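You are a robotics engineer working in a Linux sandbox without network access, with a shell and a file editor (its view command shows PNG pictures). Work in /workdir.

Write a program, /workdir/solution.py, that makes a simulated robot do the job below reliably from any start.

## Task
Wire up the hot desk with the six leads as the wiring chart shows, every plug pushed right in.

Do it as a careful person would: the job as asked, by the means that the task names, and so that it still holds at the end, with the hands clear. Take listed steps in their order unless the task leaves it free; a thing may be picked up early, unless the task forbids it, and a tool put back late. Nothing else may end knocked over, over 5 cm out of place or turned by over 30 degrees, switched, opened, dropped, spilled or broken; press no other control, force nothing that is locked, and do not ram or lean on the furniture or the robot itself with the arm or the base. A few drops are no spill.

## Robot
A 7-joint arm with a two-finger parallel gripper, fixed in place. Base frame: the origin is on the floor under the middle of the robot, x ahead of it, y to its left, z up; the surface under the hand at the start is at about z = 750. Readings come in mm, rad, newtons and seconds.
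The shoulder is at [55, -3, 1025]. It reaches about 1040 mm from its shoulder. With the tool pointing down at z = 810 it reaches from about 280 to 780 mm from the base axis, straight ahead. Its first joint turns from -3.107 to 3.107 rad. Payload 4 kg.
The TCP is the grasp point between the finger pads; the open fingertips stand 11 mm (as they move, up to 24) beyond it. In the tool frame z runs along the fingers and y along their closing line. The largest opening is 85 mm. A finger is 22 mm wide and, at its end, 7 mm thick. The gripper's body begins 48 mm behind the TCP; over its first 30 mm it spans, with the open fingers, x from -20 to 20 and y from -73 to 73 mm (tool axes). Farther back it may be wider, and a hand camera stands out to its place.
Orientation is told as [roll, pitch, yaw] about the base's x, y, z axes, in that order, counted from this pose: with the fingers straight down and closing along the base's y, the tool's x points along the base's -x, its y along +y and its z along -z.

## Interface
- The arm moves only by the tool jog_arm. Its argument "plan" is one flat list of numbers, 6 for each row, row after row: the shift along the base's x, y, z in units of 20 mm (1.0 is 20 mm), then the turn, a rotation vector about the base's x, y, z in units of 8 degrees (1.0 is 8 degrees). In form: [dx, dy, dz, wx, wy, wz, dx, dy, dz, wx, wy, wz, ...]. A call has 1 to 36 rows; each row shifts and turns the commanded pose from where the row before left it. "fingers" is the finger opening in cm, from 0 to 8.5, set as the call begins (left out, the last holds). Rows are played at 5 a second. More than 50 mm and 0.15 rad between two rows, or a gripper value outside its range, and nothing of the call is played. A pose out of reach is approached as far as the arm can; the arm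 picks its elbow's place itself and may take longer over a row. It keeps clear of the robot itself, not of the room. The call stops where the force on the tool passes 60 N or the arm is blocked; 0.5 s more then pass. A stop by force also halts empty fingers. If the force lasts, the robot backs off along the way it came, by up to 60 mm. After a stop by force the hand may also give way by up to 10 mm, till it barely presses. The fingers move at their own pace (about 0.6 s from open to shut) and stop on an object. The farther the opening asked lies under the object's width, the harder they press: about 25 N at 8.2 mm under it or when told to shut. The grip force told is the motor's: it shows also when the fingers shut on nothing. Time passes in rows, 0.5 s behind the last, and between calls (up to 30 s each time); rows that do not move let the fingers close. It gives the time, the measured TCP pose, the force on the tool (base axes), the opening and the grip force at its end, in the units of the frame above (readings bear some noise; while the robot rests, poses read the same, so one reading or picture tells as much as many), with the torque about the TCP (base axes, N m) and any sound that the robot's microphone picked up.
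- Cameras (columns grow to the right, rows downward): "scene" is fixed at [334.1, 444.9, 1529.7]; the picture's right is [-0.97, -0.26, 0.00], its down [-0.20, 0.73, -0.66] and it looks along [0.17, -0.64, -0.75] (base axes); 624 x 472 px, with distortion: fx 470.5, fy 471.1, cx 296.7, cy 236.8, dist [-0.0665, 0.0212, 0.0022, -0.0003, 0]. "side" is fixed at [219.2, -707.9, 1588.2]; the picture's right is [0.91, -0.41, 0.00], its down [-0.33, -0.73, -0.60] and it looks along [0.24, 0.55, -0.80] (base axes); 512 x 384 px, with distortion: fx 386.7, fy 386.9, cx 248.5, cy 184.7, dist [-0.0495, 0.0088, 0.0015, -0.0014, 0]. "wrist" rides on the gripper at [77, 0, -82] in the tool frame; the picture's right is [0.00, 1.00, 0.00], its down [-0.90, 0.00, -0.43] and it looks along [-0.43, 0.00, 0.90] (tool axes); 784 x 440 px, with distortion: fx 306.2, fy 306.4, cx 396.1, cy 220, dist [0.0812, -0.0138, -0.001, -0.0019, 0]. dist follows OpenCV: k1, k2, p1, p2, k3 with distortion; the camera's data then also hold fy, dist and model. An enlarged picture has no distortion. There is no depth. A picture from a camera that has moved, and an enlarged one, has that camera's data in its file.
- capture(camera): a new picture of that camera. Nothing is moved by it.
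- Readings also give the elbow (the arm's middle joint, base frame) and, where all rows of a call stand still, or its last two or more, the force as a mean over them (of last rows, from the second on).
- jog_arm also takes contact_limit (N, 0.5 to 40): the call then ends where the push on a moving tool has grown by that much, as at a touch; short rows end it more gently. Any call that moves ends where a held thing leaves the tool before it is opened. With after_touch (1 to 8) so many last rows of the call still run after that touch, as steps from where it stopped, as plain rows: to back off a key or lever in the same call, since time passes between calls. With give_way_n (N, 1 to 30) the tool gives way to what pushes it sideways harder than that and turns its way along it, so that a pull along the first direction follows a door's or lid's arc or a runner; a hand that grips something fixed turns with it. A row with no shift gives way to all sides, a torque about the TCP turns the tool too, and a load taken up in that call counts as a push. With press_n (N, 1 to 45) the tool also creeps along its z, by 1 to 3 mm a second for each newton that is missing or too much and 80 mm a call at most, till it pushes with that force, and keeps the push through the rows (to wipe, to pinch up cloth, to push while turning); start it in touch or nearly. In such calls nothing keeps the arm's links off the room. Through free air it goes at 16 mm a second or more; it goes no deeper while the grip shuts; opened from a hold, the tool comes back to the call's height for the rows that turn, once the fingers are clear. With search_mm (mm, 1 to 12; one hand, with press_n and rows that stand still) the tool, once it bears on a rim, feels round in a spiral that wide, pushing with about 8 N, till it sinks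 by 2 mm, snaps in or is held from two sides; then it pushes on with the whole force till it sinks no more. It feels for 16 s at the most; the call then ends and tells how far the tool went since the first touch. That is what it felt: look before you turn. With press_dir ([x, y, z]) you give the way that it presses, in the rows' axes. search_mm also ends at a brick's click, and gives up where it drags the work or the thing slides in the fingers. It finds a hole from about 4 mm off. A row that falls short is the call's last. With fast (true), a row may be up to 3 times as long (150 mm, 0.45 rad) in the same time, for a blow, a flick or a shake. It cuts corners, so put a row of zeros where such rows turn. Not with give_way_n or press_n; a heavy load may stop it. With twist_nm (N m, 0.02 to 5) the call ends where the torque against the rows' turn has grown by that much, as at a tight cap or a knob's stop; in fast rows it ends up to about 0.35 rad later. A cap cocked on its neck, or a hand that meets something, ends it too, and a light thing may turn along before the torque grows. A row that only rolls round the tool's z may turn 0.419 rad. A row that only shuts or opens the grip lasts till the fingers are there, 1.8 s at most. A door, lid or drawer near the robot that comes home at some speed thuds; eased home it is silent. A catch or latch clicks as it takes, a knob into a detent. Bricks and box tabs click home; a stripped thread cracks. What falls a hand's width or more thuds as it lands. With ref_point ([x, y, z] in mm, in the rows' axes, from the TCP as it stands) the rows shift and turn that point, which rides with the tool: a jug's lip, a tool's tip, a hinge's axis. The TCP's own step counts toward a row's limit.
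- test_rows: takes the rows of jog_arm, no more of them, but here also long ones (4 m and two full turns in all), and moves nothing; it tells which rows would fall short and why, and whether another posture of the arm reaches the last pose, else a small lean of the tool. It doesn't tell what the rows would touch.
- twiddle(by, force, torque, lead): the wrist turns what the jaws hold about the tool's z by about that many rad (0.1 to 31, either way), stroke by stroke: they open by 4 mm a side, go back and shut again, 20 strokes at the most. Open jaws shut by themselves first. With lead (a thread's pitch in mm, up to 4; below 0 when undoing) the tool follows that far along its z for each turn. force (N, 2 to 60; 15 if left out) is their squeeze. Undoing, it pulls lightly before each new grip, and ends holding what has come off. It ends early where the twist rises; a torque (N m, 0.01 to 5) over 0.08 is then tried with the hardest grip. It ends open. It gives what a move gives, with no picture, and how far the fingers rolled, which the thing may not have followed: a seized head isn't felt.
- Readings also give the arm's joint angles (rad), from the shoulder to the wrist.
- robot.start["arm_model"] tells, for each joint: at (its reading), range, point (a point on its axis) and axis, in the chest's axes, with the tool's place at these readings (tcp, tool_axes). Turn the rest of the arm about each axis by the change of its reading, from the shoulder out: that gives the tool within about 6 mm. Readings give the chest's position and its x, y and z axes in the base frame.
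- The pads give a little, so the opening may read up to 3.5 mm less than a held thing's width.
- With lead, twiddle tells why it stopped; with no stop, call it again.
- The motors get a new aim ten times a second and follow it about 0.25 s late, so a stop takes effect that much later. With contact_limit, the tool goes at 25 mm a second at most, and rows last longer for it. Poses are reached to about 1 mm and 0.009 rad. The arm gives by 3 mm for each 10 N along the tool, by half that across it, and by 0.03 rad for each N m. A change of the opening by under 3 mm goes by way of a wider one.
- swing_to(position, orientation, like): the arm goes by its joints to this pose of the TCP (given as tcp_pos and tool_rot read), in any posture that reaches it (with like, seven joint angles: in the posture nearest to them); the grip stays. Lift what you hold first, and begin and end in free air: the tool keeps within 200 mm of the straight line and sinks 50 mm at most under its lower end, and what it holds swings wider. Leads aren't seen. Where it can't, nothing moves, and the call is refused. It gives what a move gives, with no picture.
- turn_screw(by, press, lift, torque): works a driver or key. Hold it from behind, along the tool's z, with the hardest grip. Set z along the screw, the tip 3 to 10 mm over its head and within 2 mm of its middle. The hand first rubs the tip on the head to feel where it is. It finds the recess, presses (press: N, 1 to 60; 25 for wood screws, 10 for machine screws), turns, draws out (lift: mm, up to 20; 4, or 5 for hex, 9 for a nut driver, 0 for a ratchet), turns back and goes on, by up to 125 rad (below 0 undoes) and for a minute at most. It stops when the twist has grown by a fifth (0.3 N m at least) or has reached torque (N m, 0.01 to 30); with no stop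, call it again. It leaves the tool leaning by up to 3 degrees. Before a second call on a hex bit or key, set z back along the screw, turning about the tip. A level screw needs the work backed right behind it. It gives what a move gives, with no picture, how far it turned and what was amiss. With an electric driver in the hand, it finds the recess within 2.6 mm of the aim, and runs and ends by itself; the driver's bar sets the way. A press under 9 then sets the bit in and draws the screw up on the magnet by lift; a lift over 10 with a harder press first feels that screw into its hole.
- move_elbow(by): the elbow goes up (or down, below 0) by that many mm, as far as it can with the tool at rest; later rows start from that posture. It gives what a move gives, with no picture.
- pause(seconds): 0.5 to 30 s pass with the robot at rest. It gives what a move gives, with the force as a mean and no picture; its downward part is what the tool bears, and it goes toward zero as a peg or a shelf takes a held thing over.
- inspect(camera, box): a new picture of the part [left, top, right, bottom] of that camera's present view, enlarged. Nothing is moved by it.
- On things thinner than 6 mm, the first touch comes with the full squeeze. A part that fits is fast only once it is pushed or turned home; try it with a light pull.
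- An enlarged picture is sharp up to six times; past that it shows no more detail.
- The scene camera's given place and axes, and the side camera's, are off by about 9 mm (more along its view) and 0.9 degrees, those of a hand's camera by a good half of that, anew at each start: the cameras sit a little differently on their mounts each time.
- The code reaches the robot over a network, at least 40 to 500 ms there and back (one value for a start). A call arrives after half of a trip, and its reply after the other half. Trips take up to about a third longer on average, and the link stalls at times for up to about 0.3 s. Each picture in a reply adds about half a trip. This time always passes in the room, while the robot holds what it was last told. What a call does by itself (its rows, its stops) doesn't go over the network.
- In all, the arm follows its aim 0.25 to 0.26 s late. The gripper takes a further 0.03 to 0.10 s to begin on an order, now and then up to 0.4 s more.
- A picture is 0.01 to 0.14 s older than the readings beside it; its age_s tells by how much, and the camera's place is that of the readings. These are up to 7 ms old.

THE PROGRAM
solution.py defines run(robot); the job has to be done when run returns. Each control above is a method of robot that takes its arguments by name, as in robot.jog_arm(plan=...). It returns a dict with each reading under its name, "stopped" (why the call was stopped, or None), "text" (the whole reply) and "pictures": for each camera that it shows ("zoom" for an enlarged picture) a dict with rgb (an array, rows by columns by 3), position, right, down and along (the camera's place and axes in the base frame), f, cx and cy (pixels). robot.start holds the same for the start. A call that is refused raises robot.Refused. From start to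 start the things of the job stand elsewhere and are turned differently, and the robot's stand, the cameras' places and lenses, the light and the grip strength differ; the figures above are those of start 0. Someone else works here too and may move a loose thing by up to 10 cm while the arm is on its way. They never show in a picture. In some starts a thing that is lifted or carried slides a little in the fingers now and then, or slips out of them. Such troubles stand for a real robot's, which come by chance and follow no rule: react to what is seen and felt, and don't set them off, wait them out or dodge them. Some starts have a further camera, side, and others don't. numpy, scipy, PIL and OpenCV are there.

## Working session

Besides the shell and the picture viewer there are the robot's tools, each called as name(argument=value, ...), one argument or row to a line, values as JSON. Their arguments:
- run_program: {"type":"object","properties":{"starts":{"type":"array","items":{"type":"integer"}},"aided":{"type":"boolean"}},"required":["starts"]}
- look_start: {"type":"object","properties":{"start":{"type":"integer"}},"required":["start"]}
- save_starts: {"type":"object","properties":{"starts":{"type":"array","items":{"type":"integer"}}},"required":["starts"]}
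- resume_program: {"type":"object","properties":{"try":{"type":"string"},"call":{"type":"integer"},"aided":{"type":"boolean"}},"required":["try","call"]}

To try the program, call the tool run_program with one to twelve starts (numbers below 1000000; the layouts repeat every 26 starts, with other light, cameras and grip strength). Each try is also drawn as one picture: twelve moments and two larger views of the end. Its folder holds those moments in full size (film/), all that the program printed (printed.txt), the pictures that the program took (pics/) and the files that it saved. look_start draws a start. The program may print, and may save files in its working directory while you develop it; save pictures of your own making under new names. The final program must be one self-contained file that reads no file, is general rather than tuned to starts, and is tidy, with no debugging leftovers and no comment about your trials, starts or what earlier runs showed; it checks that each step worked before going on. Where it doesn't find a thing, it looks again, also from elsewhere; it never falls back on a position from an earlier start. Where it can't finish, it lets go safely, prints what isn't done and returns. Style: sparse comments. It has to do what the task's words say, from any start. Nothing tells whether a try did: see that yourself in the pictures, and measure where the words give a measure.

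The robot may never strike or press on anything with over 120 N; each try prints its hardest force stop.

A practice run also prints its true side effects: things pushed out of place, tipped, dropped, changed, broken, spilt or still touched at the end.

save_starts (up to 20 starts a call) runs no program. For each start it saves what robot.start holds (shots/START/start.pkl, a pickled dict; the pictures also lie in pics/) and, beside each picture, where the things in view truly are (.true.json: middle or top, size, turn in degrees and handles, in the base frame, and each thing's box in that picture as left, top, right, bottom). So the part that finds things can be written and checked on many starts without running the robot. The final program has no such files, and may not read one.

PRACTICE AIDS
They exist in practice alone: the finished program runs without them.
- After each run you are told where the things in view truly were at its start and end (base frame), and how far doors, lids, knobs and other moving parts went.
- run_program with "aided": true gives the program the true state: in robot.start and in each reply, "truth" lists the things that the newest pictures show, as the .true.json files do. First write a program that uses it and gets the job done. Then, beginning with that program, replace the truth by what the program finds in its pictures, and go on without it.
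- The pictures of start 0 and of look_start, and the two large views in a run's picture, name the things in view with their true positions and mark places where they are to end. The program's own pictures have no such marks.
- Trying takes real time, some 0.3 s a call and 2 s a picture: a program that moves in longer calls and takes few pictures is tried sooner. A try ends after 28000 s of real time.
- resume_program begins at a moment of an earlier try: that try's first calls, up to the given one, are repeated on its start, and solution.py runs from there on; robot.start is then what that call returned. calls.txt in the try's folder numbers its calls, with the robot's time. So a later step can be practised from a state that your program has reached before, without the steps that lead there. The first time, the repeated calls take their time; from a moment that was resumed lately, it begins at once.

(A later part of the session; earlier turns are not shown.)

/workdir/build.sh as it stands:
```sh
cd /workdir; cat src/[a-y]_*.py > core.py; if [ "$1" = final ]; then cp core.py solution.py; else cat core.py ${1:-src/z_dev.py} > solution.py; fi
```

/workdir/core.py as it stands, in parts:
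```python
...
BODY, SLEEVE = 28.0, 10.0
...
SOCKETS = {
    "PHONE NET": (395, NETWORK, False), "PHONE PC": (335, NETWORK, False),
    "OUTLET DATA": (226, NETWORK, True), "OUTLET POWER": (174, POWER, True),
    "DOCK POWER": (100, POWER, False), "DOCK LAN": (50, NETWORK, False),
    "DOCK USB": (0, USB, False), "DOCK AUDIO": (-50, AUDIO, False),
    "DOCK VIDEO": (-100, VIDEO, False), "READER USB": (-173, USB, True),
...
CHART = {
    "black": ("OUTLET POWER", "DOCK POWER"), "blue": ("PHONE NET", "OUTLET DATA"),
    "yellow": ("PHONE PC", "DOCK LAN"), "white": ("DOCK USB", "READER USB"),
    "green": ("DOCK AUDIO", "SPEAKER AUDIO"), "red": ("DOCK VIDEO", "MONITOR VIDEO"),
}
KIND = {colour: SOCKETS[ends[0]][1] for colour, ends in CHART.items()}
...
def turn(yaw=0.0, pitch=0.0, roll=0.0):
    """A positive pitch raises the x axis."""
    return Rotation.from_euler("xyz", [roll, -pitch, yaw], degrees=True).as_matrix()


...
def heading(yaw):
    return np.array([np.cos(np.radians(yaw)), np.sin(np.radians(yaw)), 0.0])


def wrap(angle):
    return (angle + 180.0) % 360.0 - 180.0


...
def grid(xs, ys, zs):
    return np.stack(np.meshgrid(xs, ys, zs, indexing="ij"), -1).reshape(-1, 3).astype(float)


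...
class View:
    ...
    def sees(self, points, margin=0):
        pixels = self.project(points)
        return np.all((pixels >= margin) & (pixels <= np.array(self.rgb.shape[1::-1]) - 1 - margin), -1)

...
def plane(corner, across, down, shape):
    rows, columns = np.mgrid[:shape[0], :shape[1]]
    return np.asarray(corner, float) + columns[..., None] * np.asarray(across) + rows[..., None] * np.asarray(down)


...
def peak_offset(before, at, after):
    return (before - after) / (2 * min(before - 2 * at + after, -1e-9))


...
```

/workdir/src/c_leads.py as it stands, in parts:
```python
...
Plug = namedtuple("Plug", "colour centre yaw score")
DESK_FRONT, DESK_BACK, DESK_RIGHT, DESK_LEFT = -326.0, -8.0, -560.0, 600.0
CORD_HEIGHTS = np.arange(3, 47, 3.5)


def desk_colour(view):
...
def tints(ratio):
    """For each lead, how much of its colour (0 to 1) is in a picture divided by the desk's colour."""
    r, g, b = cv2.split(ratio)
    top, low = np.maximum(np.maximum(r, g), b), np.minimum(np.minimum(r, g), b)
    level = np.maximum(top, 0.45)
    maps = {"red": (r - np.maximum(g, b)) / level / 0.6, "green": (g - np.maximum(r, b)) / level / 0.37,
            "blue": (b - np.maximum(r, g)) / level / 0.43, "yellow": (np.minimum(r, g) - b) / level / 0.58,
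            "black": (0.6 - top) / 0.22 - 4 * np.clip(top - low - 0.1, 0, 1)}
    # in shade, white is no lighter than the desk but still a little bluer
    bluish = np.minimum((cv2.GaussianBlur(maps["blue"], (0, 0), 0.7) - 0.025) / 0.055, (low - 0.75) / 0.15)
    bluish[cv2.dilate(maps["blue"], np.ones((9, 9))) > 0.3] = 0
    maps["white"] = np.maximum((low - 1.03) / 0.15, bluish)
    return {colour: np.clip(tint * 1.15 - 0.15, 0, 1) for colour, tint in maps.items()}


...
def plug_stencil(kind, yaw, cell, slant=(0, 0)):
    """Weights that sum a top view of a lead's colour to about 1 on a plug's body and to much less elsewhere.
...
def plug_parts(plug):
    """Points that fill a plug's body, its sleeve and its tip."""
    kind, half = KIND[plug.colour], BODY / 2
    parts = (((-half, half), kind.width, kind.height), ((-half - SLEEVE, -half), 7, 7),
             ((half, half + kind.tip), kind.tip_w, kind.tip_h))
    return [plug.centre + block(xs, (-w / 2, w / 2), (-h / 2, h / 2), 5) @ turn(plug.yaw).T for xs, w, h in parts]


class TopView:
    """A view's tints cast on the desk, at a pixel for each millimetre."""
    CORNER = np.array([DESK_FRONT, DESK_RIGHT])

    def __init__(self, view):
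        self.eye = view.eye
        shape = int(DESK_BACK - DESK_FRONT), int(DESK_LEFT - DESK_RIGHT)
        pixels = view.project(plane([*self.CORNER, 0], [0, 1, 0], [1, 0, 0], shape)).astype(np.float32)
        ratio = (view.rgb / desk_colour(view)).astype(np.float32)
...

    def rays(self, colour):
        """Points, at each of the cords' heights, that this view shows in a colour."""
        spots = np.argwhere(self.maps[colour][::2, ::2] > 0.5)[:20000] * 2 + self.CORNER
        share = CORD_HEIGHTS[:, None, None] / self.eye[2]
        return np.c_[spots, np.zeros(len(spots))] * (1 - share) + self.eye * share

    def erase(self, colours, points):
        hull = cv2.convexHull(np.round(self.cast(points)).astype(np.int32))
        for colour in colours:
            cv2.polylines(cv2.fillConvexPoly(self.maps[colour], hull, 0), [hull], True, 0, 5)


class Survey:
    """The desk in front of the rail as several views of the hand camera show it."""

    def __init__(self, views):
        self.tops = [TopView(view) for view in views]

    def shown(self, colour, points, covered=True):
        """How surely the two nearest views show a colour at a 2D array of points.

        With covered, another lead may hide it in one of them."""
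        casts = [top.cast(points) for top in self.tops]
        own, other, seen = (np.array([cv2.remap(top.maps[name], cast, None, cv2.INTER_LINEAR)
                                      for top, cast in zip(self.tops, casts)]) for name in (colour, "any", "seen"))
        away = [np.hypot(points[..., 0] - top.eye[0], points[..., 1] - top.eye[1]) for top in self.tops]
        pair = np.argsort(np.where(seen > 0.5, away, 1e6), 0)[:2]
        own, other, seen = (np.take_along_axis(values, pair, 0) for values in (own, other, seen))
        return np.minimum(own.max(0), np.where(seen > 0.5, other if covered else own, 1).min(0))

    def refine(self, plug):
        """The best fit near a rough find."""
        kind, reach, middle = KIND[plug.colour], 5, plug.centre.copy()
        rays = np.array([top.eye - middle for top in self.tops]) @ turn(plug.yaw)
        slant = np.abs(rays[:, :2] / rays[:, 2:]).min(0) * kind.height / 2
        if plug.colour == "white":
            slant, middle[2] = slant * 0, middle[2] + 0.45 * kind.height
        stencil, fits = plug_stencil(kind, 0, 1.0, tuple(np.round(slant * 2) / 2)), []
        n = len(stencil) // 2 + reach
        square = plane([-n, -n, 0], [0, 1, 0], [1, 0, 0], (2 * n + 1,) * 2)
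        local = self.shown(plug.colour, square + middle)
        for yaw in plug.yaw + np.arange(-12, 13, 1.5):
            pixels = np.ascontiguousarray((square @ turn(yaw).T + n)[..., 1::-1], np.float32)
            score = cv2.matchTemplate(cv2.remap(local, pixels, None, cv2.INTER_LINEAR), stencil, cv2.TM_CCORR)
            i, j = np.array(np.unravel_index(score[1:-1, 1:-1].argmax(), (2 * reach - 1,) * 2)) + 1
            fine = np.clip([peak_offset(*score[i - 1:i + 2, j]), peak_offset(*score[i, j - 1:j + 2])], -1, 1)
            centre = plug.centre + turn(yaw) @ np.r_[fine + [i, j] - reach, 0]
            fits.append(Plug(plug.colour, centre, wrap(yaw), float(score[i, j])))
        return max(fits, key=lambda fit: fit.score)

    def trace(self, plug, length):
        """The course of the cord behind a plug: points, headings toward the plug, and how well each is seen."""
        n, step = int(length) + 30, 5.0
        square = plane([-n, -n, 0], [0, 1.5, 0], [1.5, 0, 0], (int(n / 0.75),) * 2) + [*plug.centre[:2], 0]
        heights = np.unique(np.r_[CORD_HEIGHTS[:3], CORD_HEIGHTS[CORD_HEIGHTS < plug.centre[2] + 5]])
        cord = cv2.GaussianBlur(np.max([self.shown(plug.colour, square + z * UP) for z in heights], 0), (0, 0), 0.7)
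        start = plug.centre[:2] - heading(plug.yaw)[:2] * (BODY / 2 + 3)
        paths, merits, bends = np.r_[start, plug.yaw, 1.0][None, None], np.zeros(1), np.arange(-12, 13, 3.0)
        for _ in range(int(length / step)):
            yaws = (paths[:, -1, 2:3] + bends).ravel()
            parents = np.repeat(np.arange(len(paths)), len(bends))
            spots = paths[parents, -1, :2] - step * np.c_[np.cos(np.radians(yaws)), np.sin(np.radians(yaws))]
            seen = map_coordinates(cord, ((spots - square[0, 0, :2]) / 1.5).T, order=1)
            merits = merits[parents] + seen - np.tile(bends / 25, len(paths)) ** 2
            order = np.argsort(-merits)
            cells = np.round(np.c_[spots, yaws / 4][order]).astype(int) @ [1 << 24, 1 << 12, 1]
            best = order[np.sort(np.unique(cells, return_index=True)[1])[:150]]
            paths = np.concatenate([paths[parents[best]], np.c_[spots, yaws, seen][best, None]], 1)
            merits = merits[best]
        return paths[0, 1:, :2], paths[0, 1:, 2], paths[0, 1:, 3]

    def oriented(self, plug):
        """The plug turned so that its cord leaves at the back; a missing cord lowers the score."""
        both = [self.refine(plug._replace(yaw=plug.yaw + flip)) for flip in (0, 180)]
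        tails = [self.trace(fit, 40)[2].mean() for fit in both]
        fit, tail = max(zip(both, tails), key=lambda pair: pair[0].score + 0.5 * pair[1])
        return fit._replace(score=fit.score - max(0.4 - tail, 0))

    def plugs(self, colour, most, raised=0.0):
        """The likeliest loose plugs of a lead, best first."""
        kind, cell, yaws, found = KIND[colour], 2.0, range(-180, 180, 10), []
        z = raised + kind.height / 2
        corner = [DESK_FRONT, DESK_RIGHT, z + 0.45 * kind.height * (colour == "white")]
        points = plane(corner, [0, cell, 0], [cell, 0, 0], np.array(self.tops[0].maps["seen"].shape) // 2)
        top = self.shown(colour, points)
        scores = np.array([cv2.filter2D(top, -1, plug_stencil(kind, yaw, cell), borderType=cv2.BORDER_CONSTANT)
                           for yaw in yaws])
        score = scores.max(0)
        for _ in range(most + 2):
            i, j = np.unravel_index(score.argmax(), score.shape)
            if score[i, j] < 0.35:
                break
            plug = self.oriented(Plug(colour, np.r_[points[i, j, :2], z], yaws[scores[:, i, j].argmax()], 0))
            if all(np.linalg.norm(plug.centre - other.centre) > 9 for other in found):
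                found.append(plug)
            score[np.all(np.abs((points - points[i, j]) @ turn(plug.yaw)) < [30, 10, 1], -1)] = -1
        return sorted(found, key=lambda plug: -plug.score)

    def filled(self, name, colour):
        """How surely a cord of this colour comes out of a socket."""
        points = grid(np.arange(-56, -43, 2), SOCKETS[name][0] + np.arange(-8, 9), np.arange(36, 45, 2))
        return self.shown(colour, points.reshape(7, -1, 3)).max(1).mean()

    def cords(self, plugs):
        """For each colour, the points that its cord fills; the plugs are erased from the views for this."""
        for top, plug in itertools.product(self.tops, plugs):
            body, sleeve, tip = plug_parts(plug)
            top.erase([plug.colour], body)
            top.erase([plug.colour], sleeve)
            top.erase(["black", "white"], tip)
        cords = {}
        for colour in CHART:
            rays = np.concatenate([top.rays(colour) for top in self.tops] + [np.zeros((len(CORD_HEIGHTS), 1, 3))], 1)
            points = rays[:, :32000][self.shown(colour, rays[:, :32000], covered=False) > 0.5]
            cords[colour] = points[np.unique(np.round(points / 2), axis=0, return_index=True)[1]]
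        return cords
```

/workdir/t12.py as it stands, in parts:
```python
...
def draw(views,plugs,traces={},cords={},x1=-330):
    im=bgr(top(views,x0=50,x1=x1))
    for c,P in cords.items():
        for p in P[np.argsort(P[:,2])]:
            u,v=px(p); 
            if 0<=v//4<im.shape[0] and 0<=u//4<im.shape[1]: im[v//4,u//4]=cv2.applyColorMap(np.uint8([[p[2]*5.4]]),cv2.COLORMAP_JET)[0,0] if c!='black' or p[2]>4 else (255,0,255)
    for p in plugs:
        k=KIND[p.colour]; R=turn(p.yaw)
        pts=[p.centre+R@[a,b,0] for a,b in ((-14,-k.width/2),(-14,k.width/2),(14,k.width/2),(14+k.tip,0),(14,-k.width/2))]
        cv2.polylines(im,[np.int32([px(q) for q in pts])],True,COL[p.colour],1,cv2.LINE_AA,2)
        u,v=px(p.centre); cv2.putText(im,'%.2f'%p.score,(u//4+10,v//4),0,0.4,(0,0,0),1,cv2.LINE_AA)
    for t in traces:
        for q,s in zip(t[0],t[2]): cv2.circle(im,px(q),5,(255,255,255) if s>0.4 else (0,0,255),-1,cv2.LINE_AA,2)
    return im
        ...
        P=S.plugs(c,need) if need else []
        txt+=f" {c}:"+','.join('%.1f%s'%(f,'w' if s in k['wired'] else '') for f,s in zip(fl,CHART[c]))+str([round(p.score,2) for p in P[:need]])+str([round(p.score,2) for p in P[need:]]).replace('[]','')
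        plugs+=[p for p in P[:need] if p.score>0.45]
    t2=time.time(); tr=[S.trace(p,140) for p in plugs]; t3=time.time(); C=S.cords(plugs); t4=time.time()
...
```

View /workdir/v/a.png

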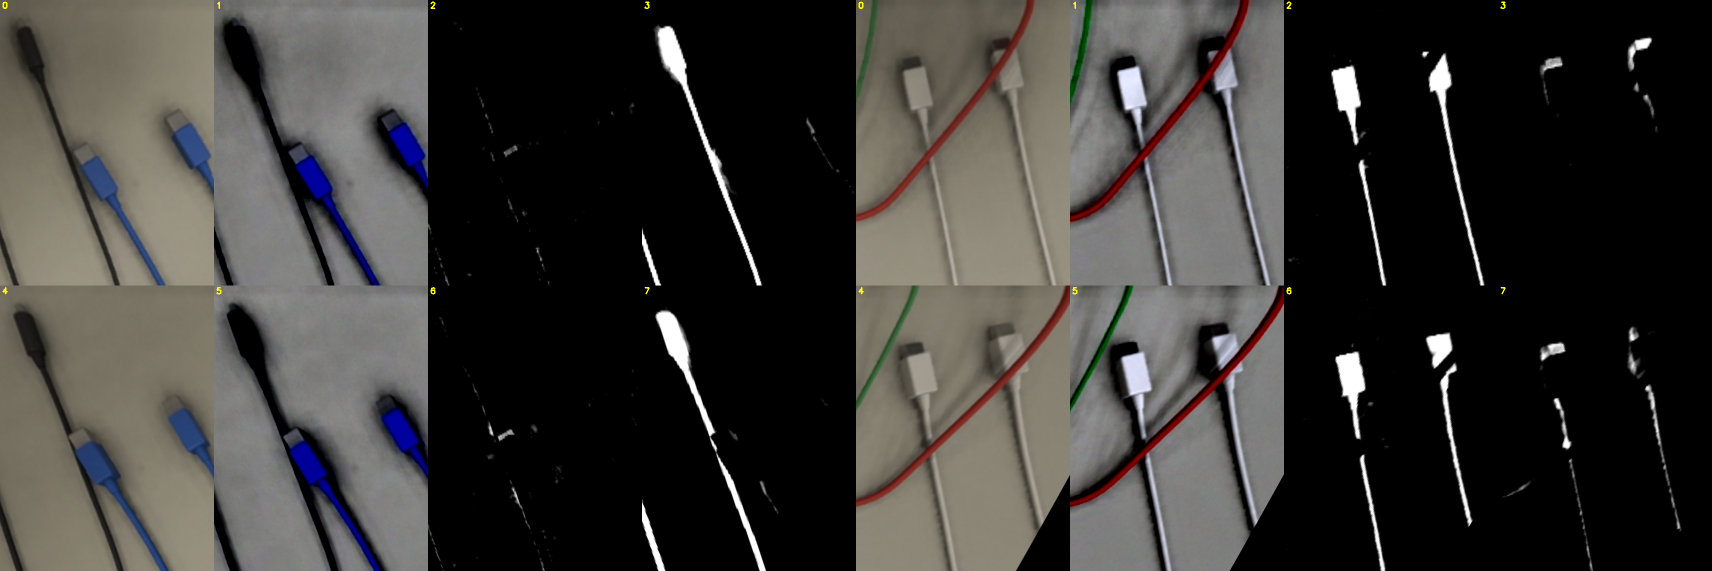

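```bash
cd /workdir; python3 - <<'EOF'
s=open('src/c_leads.py').read()
s=s.replace("(low - 0.75) / 0.15)","(low - 0.8) / 0.15)")
old=s[s.index('class Survey:'):]
new='''class Survey:
    """The desk in front of the rail as several views of the hand camera show it."""

    def __init__(self, views):
        self.tops = [TopView(view) for view in views]
        self.plans = {}

    def shown(self, colour, points, covered=True):
        """How surely the two nearest views show a colour at a 2D array of points.

        With covered, another lead may hide it in one of them."""
        casts = [top.cast(points) for top in self.tops]
        own, other, seen = (np.array([cv2.remap(top.maps[name], cast, None, cv2.INTER_LINEAR)
                                      for top, cast in zip(self.tops, casts)]) for name in (colour, "any", "seen"))
        away = [np.hypot(points[..., 0] - top.eye[0], points[..., 1] - top.eye[1]) for top in self.tops]
        pair = np.argsort(np.where(seen > 0.5, away, 1e6), 0)[:2]
        own, other, seen = (np.take_along_axis(values, pair, 0) for values in (own, other, seen))
        return np.minimum(own.max(0), np.where(seen > 0.5, other if covered else own, 1).min(0))

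    def cloud(self, colour):
        """Points that a colour fills."""
        rays = np.concatenate([top.rays(colour) for top in self.tops] + [np.zeros((len(CORD_HEIGHTS), 1, 3))], 1)
        points = rays[self.shown(colour, rays, covered=False) > 0.5]
        return points[np.unique(np.round(points / 1.5).astype(int) @ [1 << 24, 1 << 12, 1], return_index=True)[1]]

    def on_plan(self, colour, spots):
        """How much of a colour is over spots on the desk, counting most for what lies low."""
        if colour not in self.plans:
            points, plan = self.cloud(colour), np.zeros_like(self.tops[0].maps["seen"])
            cells = np.clip(np.round(points[:, :2] - TopView.CORNER).astype(int), 0, np.array(plan.shape) - 1)
            np.maximum.at(plan, tuple(cells.T), np.interp(points[:, 2], [4, 10], [1, 0.7]))
            self.plans[colour] = cv2.GaussianBlur(cv2.dilate(plan, np.ones((3, 3))), (0, 0), 1.3)
        return map_coordinates(self.plans[colour], (spots - TopView.CORNER).T, order=1)

    def trace(self, plug, length):
        """The course of the cord behind a plug: for each 5 mm its x, y, heading and how well it is seen."""
        start = plug.centre[:2] - heading(plug.yaw)[:2] * (BODY / 2 + 3)
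        paths, merits, bends = np.r_[start, plug.yaw, 1.0][None, None], np.zeros(1), np.arange(-12, 13, 3.0)
        for _ in range(int(length / 5)):
            yaws = (paths[:, -1, 2:3] + bends).ravel()
            parents = np.repeat(np.arange(len(paths)), len(bends))
            spots = paths[parents, -1, :2] - 5 * np.c_[np.cos(np.radians(yaws)), np.sin(np.radians(yaws))]
            seen = self.on_plan(plug.colour, spots)
            merits = merits[parents] + seen - np.tile(bends / 22, len(paths)) ** 2
            order = np.argsort(-merits)
            cells = np.round(np.c_[spots, yaws / 4][order]).astype(int) @ [1 << 24, 1 << 12, 1]
            best = order[np.sort(np.unique(cells, return_index=True)[1])[:100]]
            paths = np.concatenate([paths[parents[best]], np.c_[spots, yaws, seen][best, None]], 1)
            merits = merits[best]
        return paths[0, 1:]

    def refine(self, plug):
        """The best fit near a rough find."""
        kind, reach, middle = KIND[plug.colour], 5, plug.centre.copy()
        rays = np.array([top.eye - middle for top in self.tops]) @ turn(plug.yaw)
        slant = np.abs(rays[:, :2] / rays[:, 2:]).min(0) * kind.height / 2
        if plug.colour == "white":
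            slant, middle[2] = slant * 0, middle[2] + 0.45 * kind.height
        stencil, fits = plug_stencil(kind, 0, 1.0, tuple(np.round(slant * 2) / 2)), []
        n = len(stencil) // 2 + reach
        square = plane([-n, -n, 0], [0, 1, 0], [1, 0, 0], (2 * n + 1,) * 2)
        local = self.shown(plug.colour, square + middle)
        for yaw in plug.yaw + np.arange(-12, 13, 1.5):
            pixels = np.ascontiguousarray((square @ turn(yaw).T + n)[..., 1::-1], np.float32)
            score = cv2.matchTemplate(cv2.remap(local, pixels, None, cv2.INTER_LINEAR), stencil, cv2.TM_CCORR)
            i, j = np.array(np.unravel_index(score[1:-1, 1:-1].argmax(), (2 * reach - 1,) * 2)) + 1
            fine = np.clip([peak_offset(*score[i - 1:i + 2, j]), peak_offset(*score[i, j - 1:j + 2])], -1, 1)
            centre = plug.centre + turn(yaw) @ np.r_[fine + [i, j] - reach, 0]
            fits.append(Plug(plug.colour, centre, wrap(yaw), float(score[i, j])))
        return max(fits, key=lambda fit: fit.score)

    def judge(self, rough):
        """Fits a plug, and turns it so that its cord leaves at the back. A cord at neither or both ends scores low."""
        plug = self.refine(rough)
        both = [plug, plug._replace(yaw=plug.yaw + 180)]
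        tails = [min(self.trace(way, 55)[2:, 3].mean() / 0.6, 1) for way in both]
        if tails[1] > tails[0] + 0.2:
            plug, tails = self.refine(both[1]), tails[::-1]
        doubt = 0.5 * max(0.6 - tails[0], 0) + np.interp(plug.score, [0.55, 0.7], [0.4, 0.1]) * tails[1] ** 2
        ahead = plug.centre + heading(plug.yaw) * 45
        in_view = any(top.sees(ahead) for top in self.tops) or ahead[0] > DESK_BACK - 20
        return plug._replace(score=float(plug.score - doubt - 0.4 * (not in_view and plug.score < SURE)))

    def plugs(self, colour, count, raised=0.0):
        """As many of a lead's likeliest loose plugs as are asked for and found, best first."""
        kind, cell, yaws, found = KIND[colour], 2.0, range(-180, 180, 10), []
        z = raised + kind.height / 2
        corner = [DESK_FRONT, DESK_RIGHT, z + 0.45 * kind.height * (colour == "white")]
        points = plane(corner, [0, cell, 0], [cell, 0, 0], np.array(self.tops[0].maps["seen"].shape) // 2)
        top = self.shown(colour, points)
        scores = np.array([cv2.filter2D(top, -1, plug_stencil(kind, yaw, cell), borderType=cv2.BORDER_CONSTANT)
                           for yaw in yaws])
        score = scores.max(0)
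        for _ in range(12):
            i, j = np.unravel_index(score.argmax(), score.shape)
            if score[i, j] < FAINT or sum(plug.score > SURE for plug in found) >= count:
                break
            found.append(self.judge(Plug(colour, np.r_[points[i, j, :2], z], yaws[scores[:, i, j].argmax()], 0)))
            score[covers(found[-1], points, 30, 10)] = -1
            score[max(i - 3, 0):i + 4, max(j - 3, 0):j + 4] = -1
        best = []
        for plug in sorted(found, key=lambda plug: -plug.score):
            if plug.score > FAINT and not any(covers(other, plug.centre, 45 if plug.score < SURE else 25, 9)
                                              for other in best):
                best.append(plug)
        DBG[colour] = [round(p.score, 2) for p in best]
        return best[:count]

    def filled(self, name, colour):
        """How surely a cord of this colour comes out of a socket."""
        points = grid(np.arange(-56, -43, 2), SOCKETS[name][0] + np.arange(-8, 9), np.arange(36, 45, 2))
        return self.shown(colour, points.reshape(7, -1, 3)).max(1).mean()

    def cords(self, plugs):
        """For each colour, the points that its cord fills; the plugs are erased from the views for this."""
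        for top, plug in itertools.product(self.tops, plugs):
            body, sleeve, tip = plug_parts(plug)
            top.erase([plug.colour], body)
            top.erase([plug.colour], sleeve)
            top.erase(["black", "white"], tip)
        return {colour: self.cloud(colour) for colour in CHART}
DBG = {}
'''
s=s.replace(old,new)
s=s.replace('''[:20000] * 2''','''[:5000] * 2''')
s=s.replace('''    def rays(self, colour):''','''    def sees(self, point):
        return map_coordinates(self.maps["seen"], self.cast(point)[::-1, None], order=0)[0] > 0.5

    def rays(self, colour):''')
s=s.replace('''class TopView:''','''def covers(plug, points, length, width):
    """Whether points lie within a length and a width of a plug's centre, seen from above."""
    return np.all(np.abs((points - plug.centre) @ turn(plug.yaw))[..., :2] < [length, width], -1)


class TopView:''')
s=s.replace("CORD_HEIGHTS = np.arange(3, 47, 3.5)\n","CORD_HEIGHTS = np.arange(3, 47, 3.5)\nSURE, FAINT = 0.62, 0.22\n")
open('src/c_leads.py','w').write(s)
s=open('t12.py').read()
s=s.replace("for q,s in zip(t[0],t[2])","for q,s in zip(t[:,:2],t[:,3])").replace("+str([round(p.score,2) for p in P[:need]])+str([round(p.score,2) for p in P[need:]]).replace('[]','')","+(str(DBG[c]) if need else '')").replace("if p.score>0.45","")
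open('t12.py','w').write(s)
EOF
bash build.sh; python3 t12.py runs/015_start7 "[0,2,3,4,5,6,9,10]"; python3 t12.py runs/015_start0; cp v/seq.png v/seq0.png; python3 t12.py runs/015_start2
```

```text
0  black:0.0,0.0[0.86,0.85] blue:0.0,0.0[0.88,0.87] yellow:0.0,0.0[0.84,0.83] white:0.0,0.0[0.82,0.81] green:0.0,0.0[0.82,0.81] red:0.0,0.0[0.86,0.79] [0.7 3.1 0.3 0.1]
2  black:1.0w,1.0w blue:0.0,0.0[0.89,0.87] yellow:0.0,0.0[0.84,0.83] white:0.0,0.0[0.84,0.83] green:0.0,0.0[0.83,0.83] red:0.0,0.0[0.87,0.8] [0.6 2.  0.1 0.1]
3  black:1.0w,1.0w blue:1.0w,0.0[0.77] yellow:0.0,0.0[0.82,0.75] white:0.0,0.0[0.84,0.83] green:0.0,0.0[0.83,0.82] red:0.0,0.0[0.83,0.83] [0.8 2.8 0.3 0.2]
4  black:1.0w,1.0w blue:1.0w,0.0[0.78] yellow:0.0,0.0[0.75,0.75] white:0.0,0.0[0.78,0.55] green:0.0,0.0[0.83,0.82] red:0.0,1.0w[0.67] [0.7 2.6 0.2 0.2]
5  black:1.0w,1.0w blue:1.0w,0.0[0.82] yellow:0.0,0.0[0.77,0.75] white:0.0,0.0[0.72,0.62] green:0.0,1.0w[0.83] red:0.0,1.0w[0.77] [0.6 2.5 0.1 0.1]
6  black:1.0w,1.0w blue:1.0w,0.0[0.83] yellow:0.0,0.0[0.85,0.74] white:0.0,0.0[0.84,0.6] green:0.9w,1.0w red:0.0,1.0w[0.89] [0.5 1.5 0.1 0.1]
9  black:0.0w,1.0w[0.82] blue:1.0w,0.0[0.81] yellow:0.0,0.0[0.85,0.74] white:0.0,0.0[0.85,0.59] green:1.0w,0.9w red:1.0w,1.0w [0.6 1.5 0.1 0.1]
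10  black:0.0w,1.0w[0.83] blue:1.0w,1.0w yellow:0.0,0.0[0.85,0.74] white:0.0,0.0[0.85,0.6] green:0.9w,0.9w red:1.0w,1.0w [0.7 1.4 0.1 0.1]
0  black:0.0,0.0[0.73,0.72] blue:0.0,0.0[0.87,0.87] yellow:0.0,0.0[0.85,0.84] white:0.0,0.0[0.81,0.8] green:0.0,0.0[0.81,0.81] red:0.0,0.0[0.89,0.87] [0.7 3.5 0.3 0.2]
1  black:0.0,0.0[0.74,0.74] blue:0.0,0.0[0.87,0.87] yellow:0.0,0.0[0.85,0.84] white:1.0w,0.0[0.85] green:0.0,0.0[0.82,0.79] red:0.0,0.0[0.9,0.87] [0.8 2.7 0.2 0.2]
2  black:0.0,0.0[0.73,0.72] blue:0.0,0.0[0.87,0.85] yellow:0.0,0.0[0.85,0.84] white:1.0w,1.0w green:0.0,0.0[0.81,0.74] red:0.0,0.0[0.89,0.87] [0.6 2.5 0.2 0.1]
3  black:0.0,0.0[0.74,0.73] blue:0.0,0.0[0.87,0.86] yellow:0.0,0.0[0.85,0.84] white:1.0w,1.0w green:0.0,0.0[0.81,0.77] red:0.0,1.0w[0.85] [0.5 1.7 0.1 0.1]
4  black:0.0,0.0[0.73,0.73] blue:0.0,0.0[0.87,0.86] yellow:0.0,0.0[0.85,0.84] white:1.0w,1.0w green:0.0,0.9w[0.84] red:0.0,1.0w[0.9] [0.6 2.4 0.2 0.2]
5  black:0.0,0.0[0.74,0.73] blue:0.0,0.0[0.87,0.87] yellow:0.0,0.0[0.85,0.84] white:1.0w,1.0w green:0.0,0.9w[0.82] red:0.0,1.0w[0.9] [0.6 2.1 0.2 0.2]
6  black:0.0,0.0[0.76,0.72] blue:0.0,0.0[0.87,0.85] yellow:0.0,0.0[0.85,0.84] white:1.0w,1.0w green:0.0,0.9w[0.8] red:1.0w,1.0w [0.7 1.9 0.1 0.1]
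7  black:0.0,0.0[0.74,0.72] blue:0.0,0.0[0.87,0.86] yellow:0.0,0.0[0.85,0.84] white:1.0w,1.0w green:0.0,0.9w[0.8] red:1.0w,1.0w [0.6 1.8 0.1 0.1]
Still running in the background as job /tmp/bash_jobs.1000/086295e9eae6 (pid 1750).
```

View /workdir/v/seq.png

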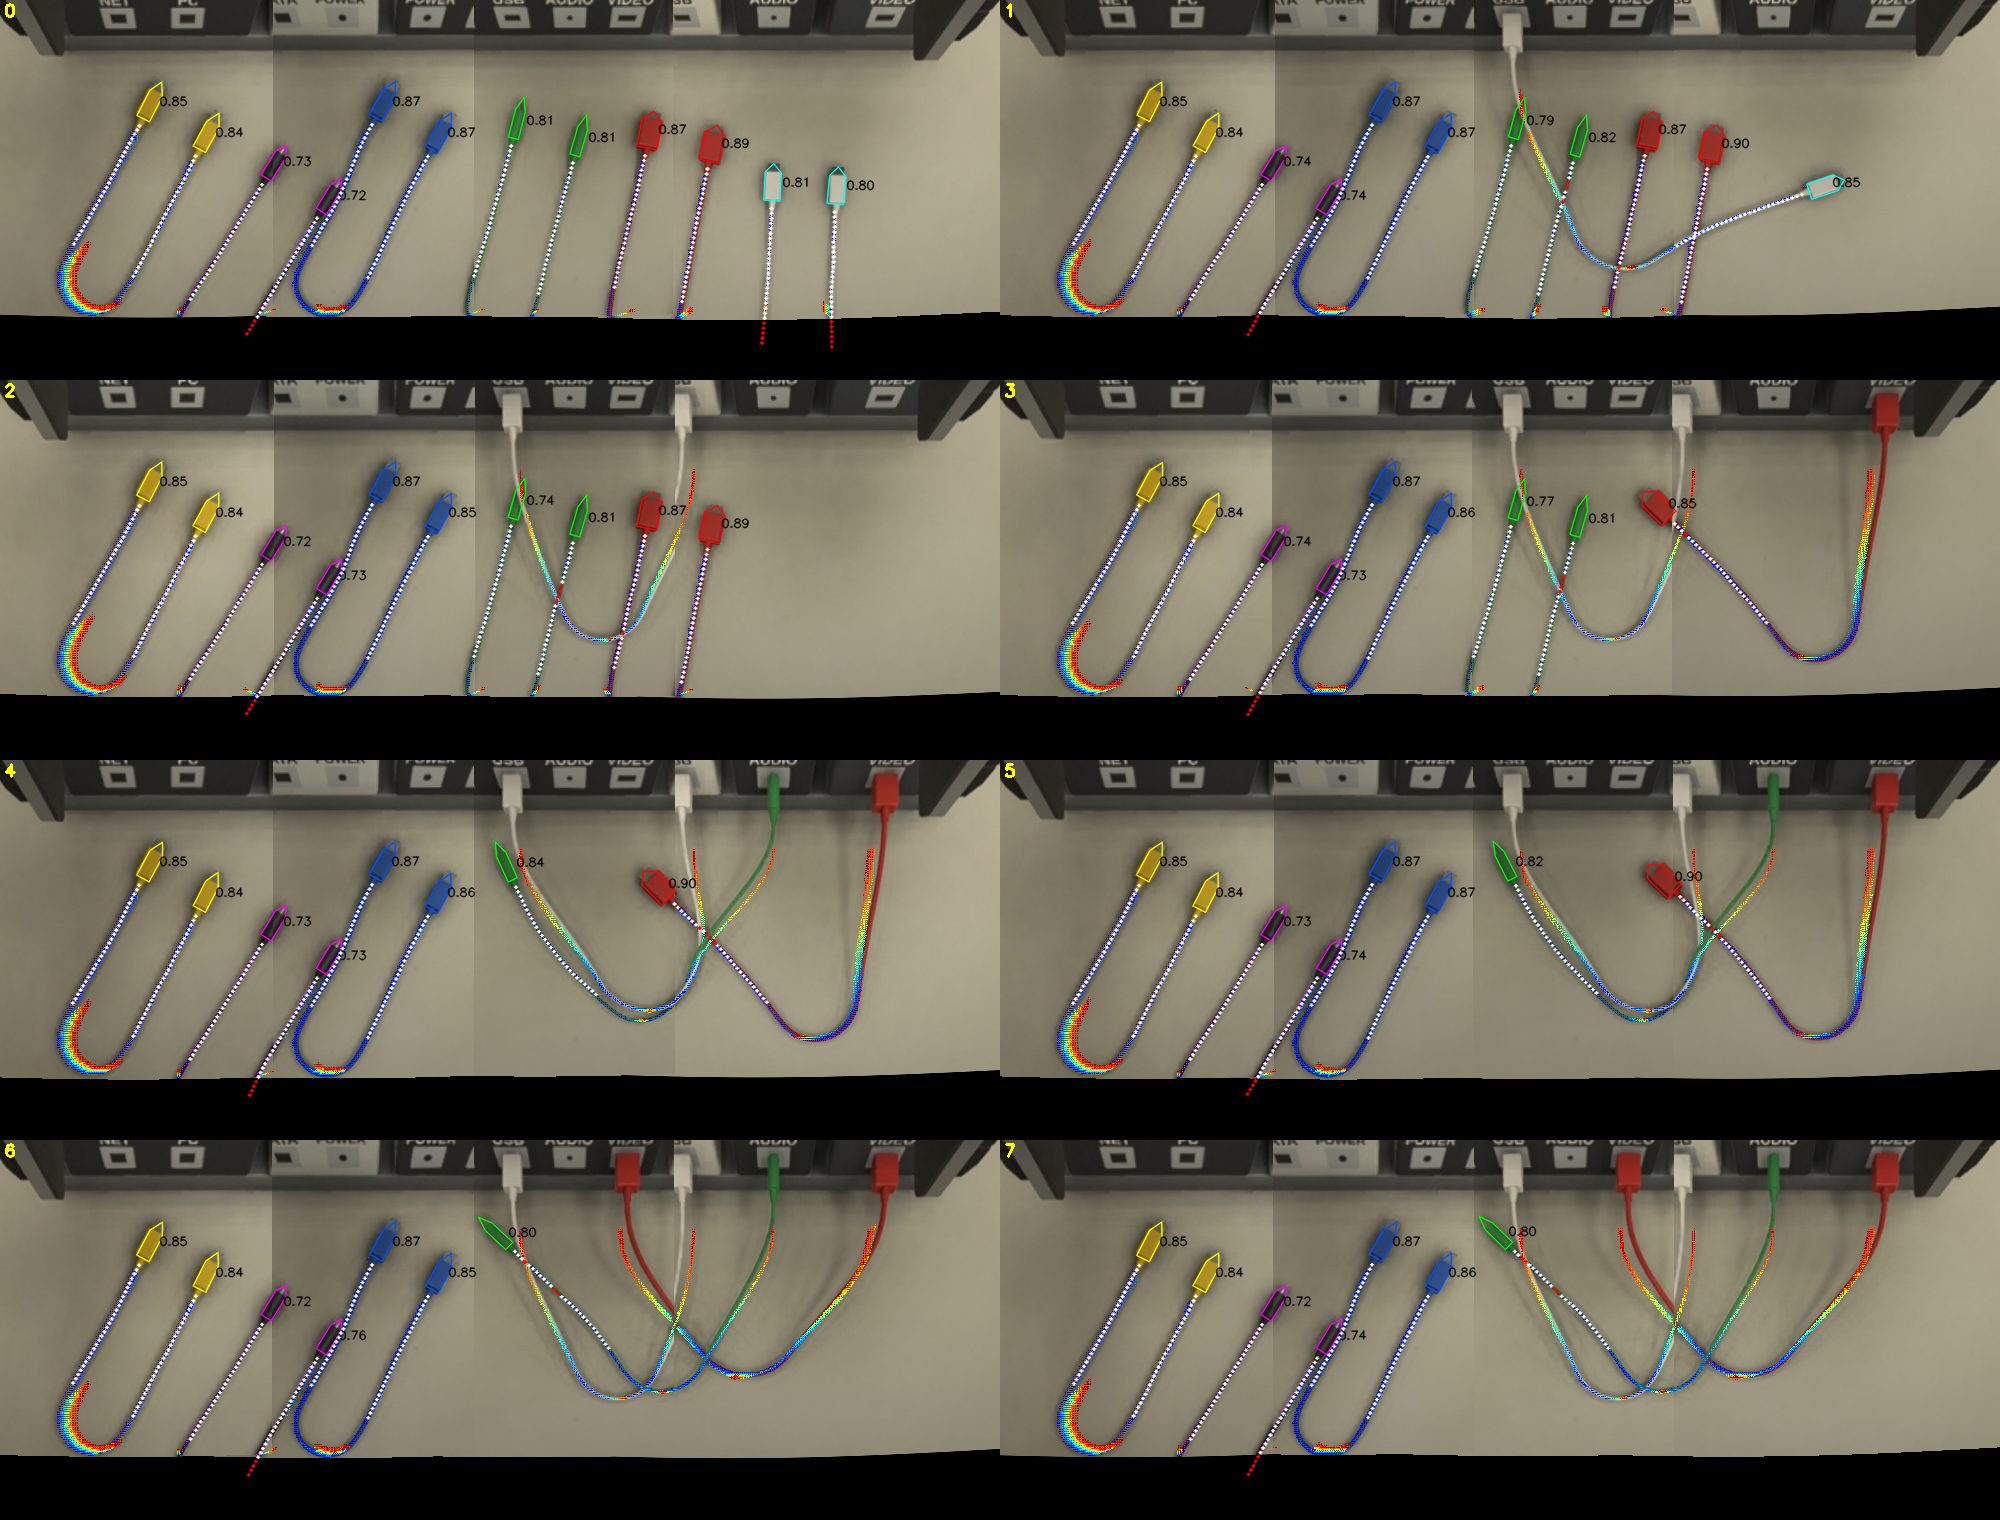

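```bash
cd /workdir; ps aux | grep t12 | head; cat /tmp/bash_jobs.1000/086295e9eae6/stdout | tail -5; free -m; top -bn1 | head -12
```

```text
agent     1902  0.0  0.0   4320  2668 ?        S    17:48   0:00 grep t12
3  black:0.0,0.0[0.74,0.73] blue:0.0,0.0[0.87,0.86] yellow:0.0,0.0[0.85,0.84] white:1.0w,1.0w green:0.0,0.0[0.81,0.77] red:0.0,1.0w[0.85] [0.5 1.7 0.1 0.1]
4  black:0.0,0.0[0.73,0.73] blue:0.0,0.0[0.87,0.86] yellow:0.0,0.0[0.85,0.84] white:1.0w,1.0w green:0.0,0.9w[0.84] red:0.0,1.0w[0.9] [0.6 2.4 0.2 0.2]
5  black:0.0,0.0[0.74,0.73] blue:0.0,0.0[0.87,0.87] yellow:0.0,0.0[0.85,0.84] white:1.0w,1.0w green:0.0,0.9w[0.82] red:0.0,1.0w[0.9] [0.6 2.1 0.2 0.2]
6  black:0.0,0.0[0.76,0.72] blue:0.0,0.0[0.87,0.85] yellow:0.0,0.0[0.85,0.84] white:1.0w,1.0w green:0.0,0.9w[0.8] red:1.0w,1.0w [0.7 1.9 0.1 0.1]
7  black:0.0,0.0[0.74,0.72] blue:0.0,0.0[0.87,0.86] yellow:0.0,0.0[0.85,0.84] white:1.0w,1.0w green:0.0,0.9w[0.8] red:1.0w,1.0w [0.6 1.8 0.1 0.1]
               total        used        free      shared  buff/cache   available
Mem:            3987         578        3260          13         367        3409
Swap:              0           0           0
top - 17:48:37 up  1:02,  0 users,  load average: 1.13, 1.05, 0.83
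Tasks: 75 total, 2 running, 73 sleep, 0 d-sleep, 0 stopped, 0 zombie
%Cpu(s): 48.8 us,  2.3 sy,  0.0 ni, 46.5 id,  2.3 wa,  0.0 hi,  0.0 si,  0.0 st 
MiB Mem :   3987.3 total,   3260.7 free,    577.4 used,    367.9 buff/cache     
MiB Swap:      0.0 total,      0.0 free,      0.0 used.   3409.8 avail Mem 

  PID USER      PR  NI    VIRT    RES    SHR S  %CPU  %MEM     TIME+ COMMAND
 1766 agent     20   0  769500 305436  59804 R 102.9   7.5   2:09.65 python3.13
    1 root      10 -10   67196  12552   9564 S   0.0   0.3   0:18.86 process_a+
    2 root      20   0       0      0      0 S   0.0   0.0   0:00.00 kthreadd
    3 root      20   0       0      0      0 S   0.0   0.0   0:00.00 pool_work+
    4 root       0 -20       0      0      0 I   0.0   0.0   0:00.00 kworker/R+
```

```bash
cd /workdir; kill 1766; timeout 100 python3 -u -X faulthandler -c "
import faulthandler,sys,runpy
faulthandler.dump_traceback_later(45,exit=True)
sys.argv=['t12.py','runs/015_start2']
runpy.run_path('t12.py',run_name='__main__')"
```

```text
0  black:0.0,0.0[0.79,0.78] blue:0.0,0.0[0.87,0.87] yellow:0.0,0.0[0.86,0.83] white:0.0,0.0[0.83,0.81] green:0.0,0.0[0.8,0.8] red:0.0,0.0[0.89,0.89] [0.7 3.  0.2 0.1]
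1  black:0.0,1.0w[0.82] blue:0.0,0.0[0.86,0.8] yellow:0.0,0.0[0.87,0.84] white:0.0,0.0[0.82,0.81] green:0.0,0.0[0.8,0.8] red:0.0,0.0[0.89,0.89] [0.7 2.8 0.2 0.1]
2  black:1.0w,1.0w blue:0.0,0.0[0.86,0.85] yellow:0.0,0.0[0.87,0.83] white:0.0,0.0[0.81,0.8] green:0.0,0.0[0.8,0.72] red:0.0,0.0[0.89,0.89] [0.6 2.6 0.2 0.1]
3  black:1.0w,1.0w blue:0.0,0.0[0.86,0.84] yellow:0.0,0.0[0.87,0.84] white:0.0,0.0[0.82,0.41] green:0.0,0.0[0.81,0.74] red:0.0,1.0w[0.88] [0.5 1.8 0.1 0.1]Timeout (0:00:45)!
Thread 0x00007fd9320e3780 (most recent call first):
  File "t12.py", line 10 in draw
  File "t12.py", line 34 in <module>
  File "<frozen runpy>", line 88 in _run_code
  File "<frozen runpy>", line 98 in _run_module_code
  File "<frozen runpy>", line 294 in run_path
  File "<string>", line 5 in <module>
```

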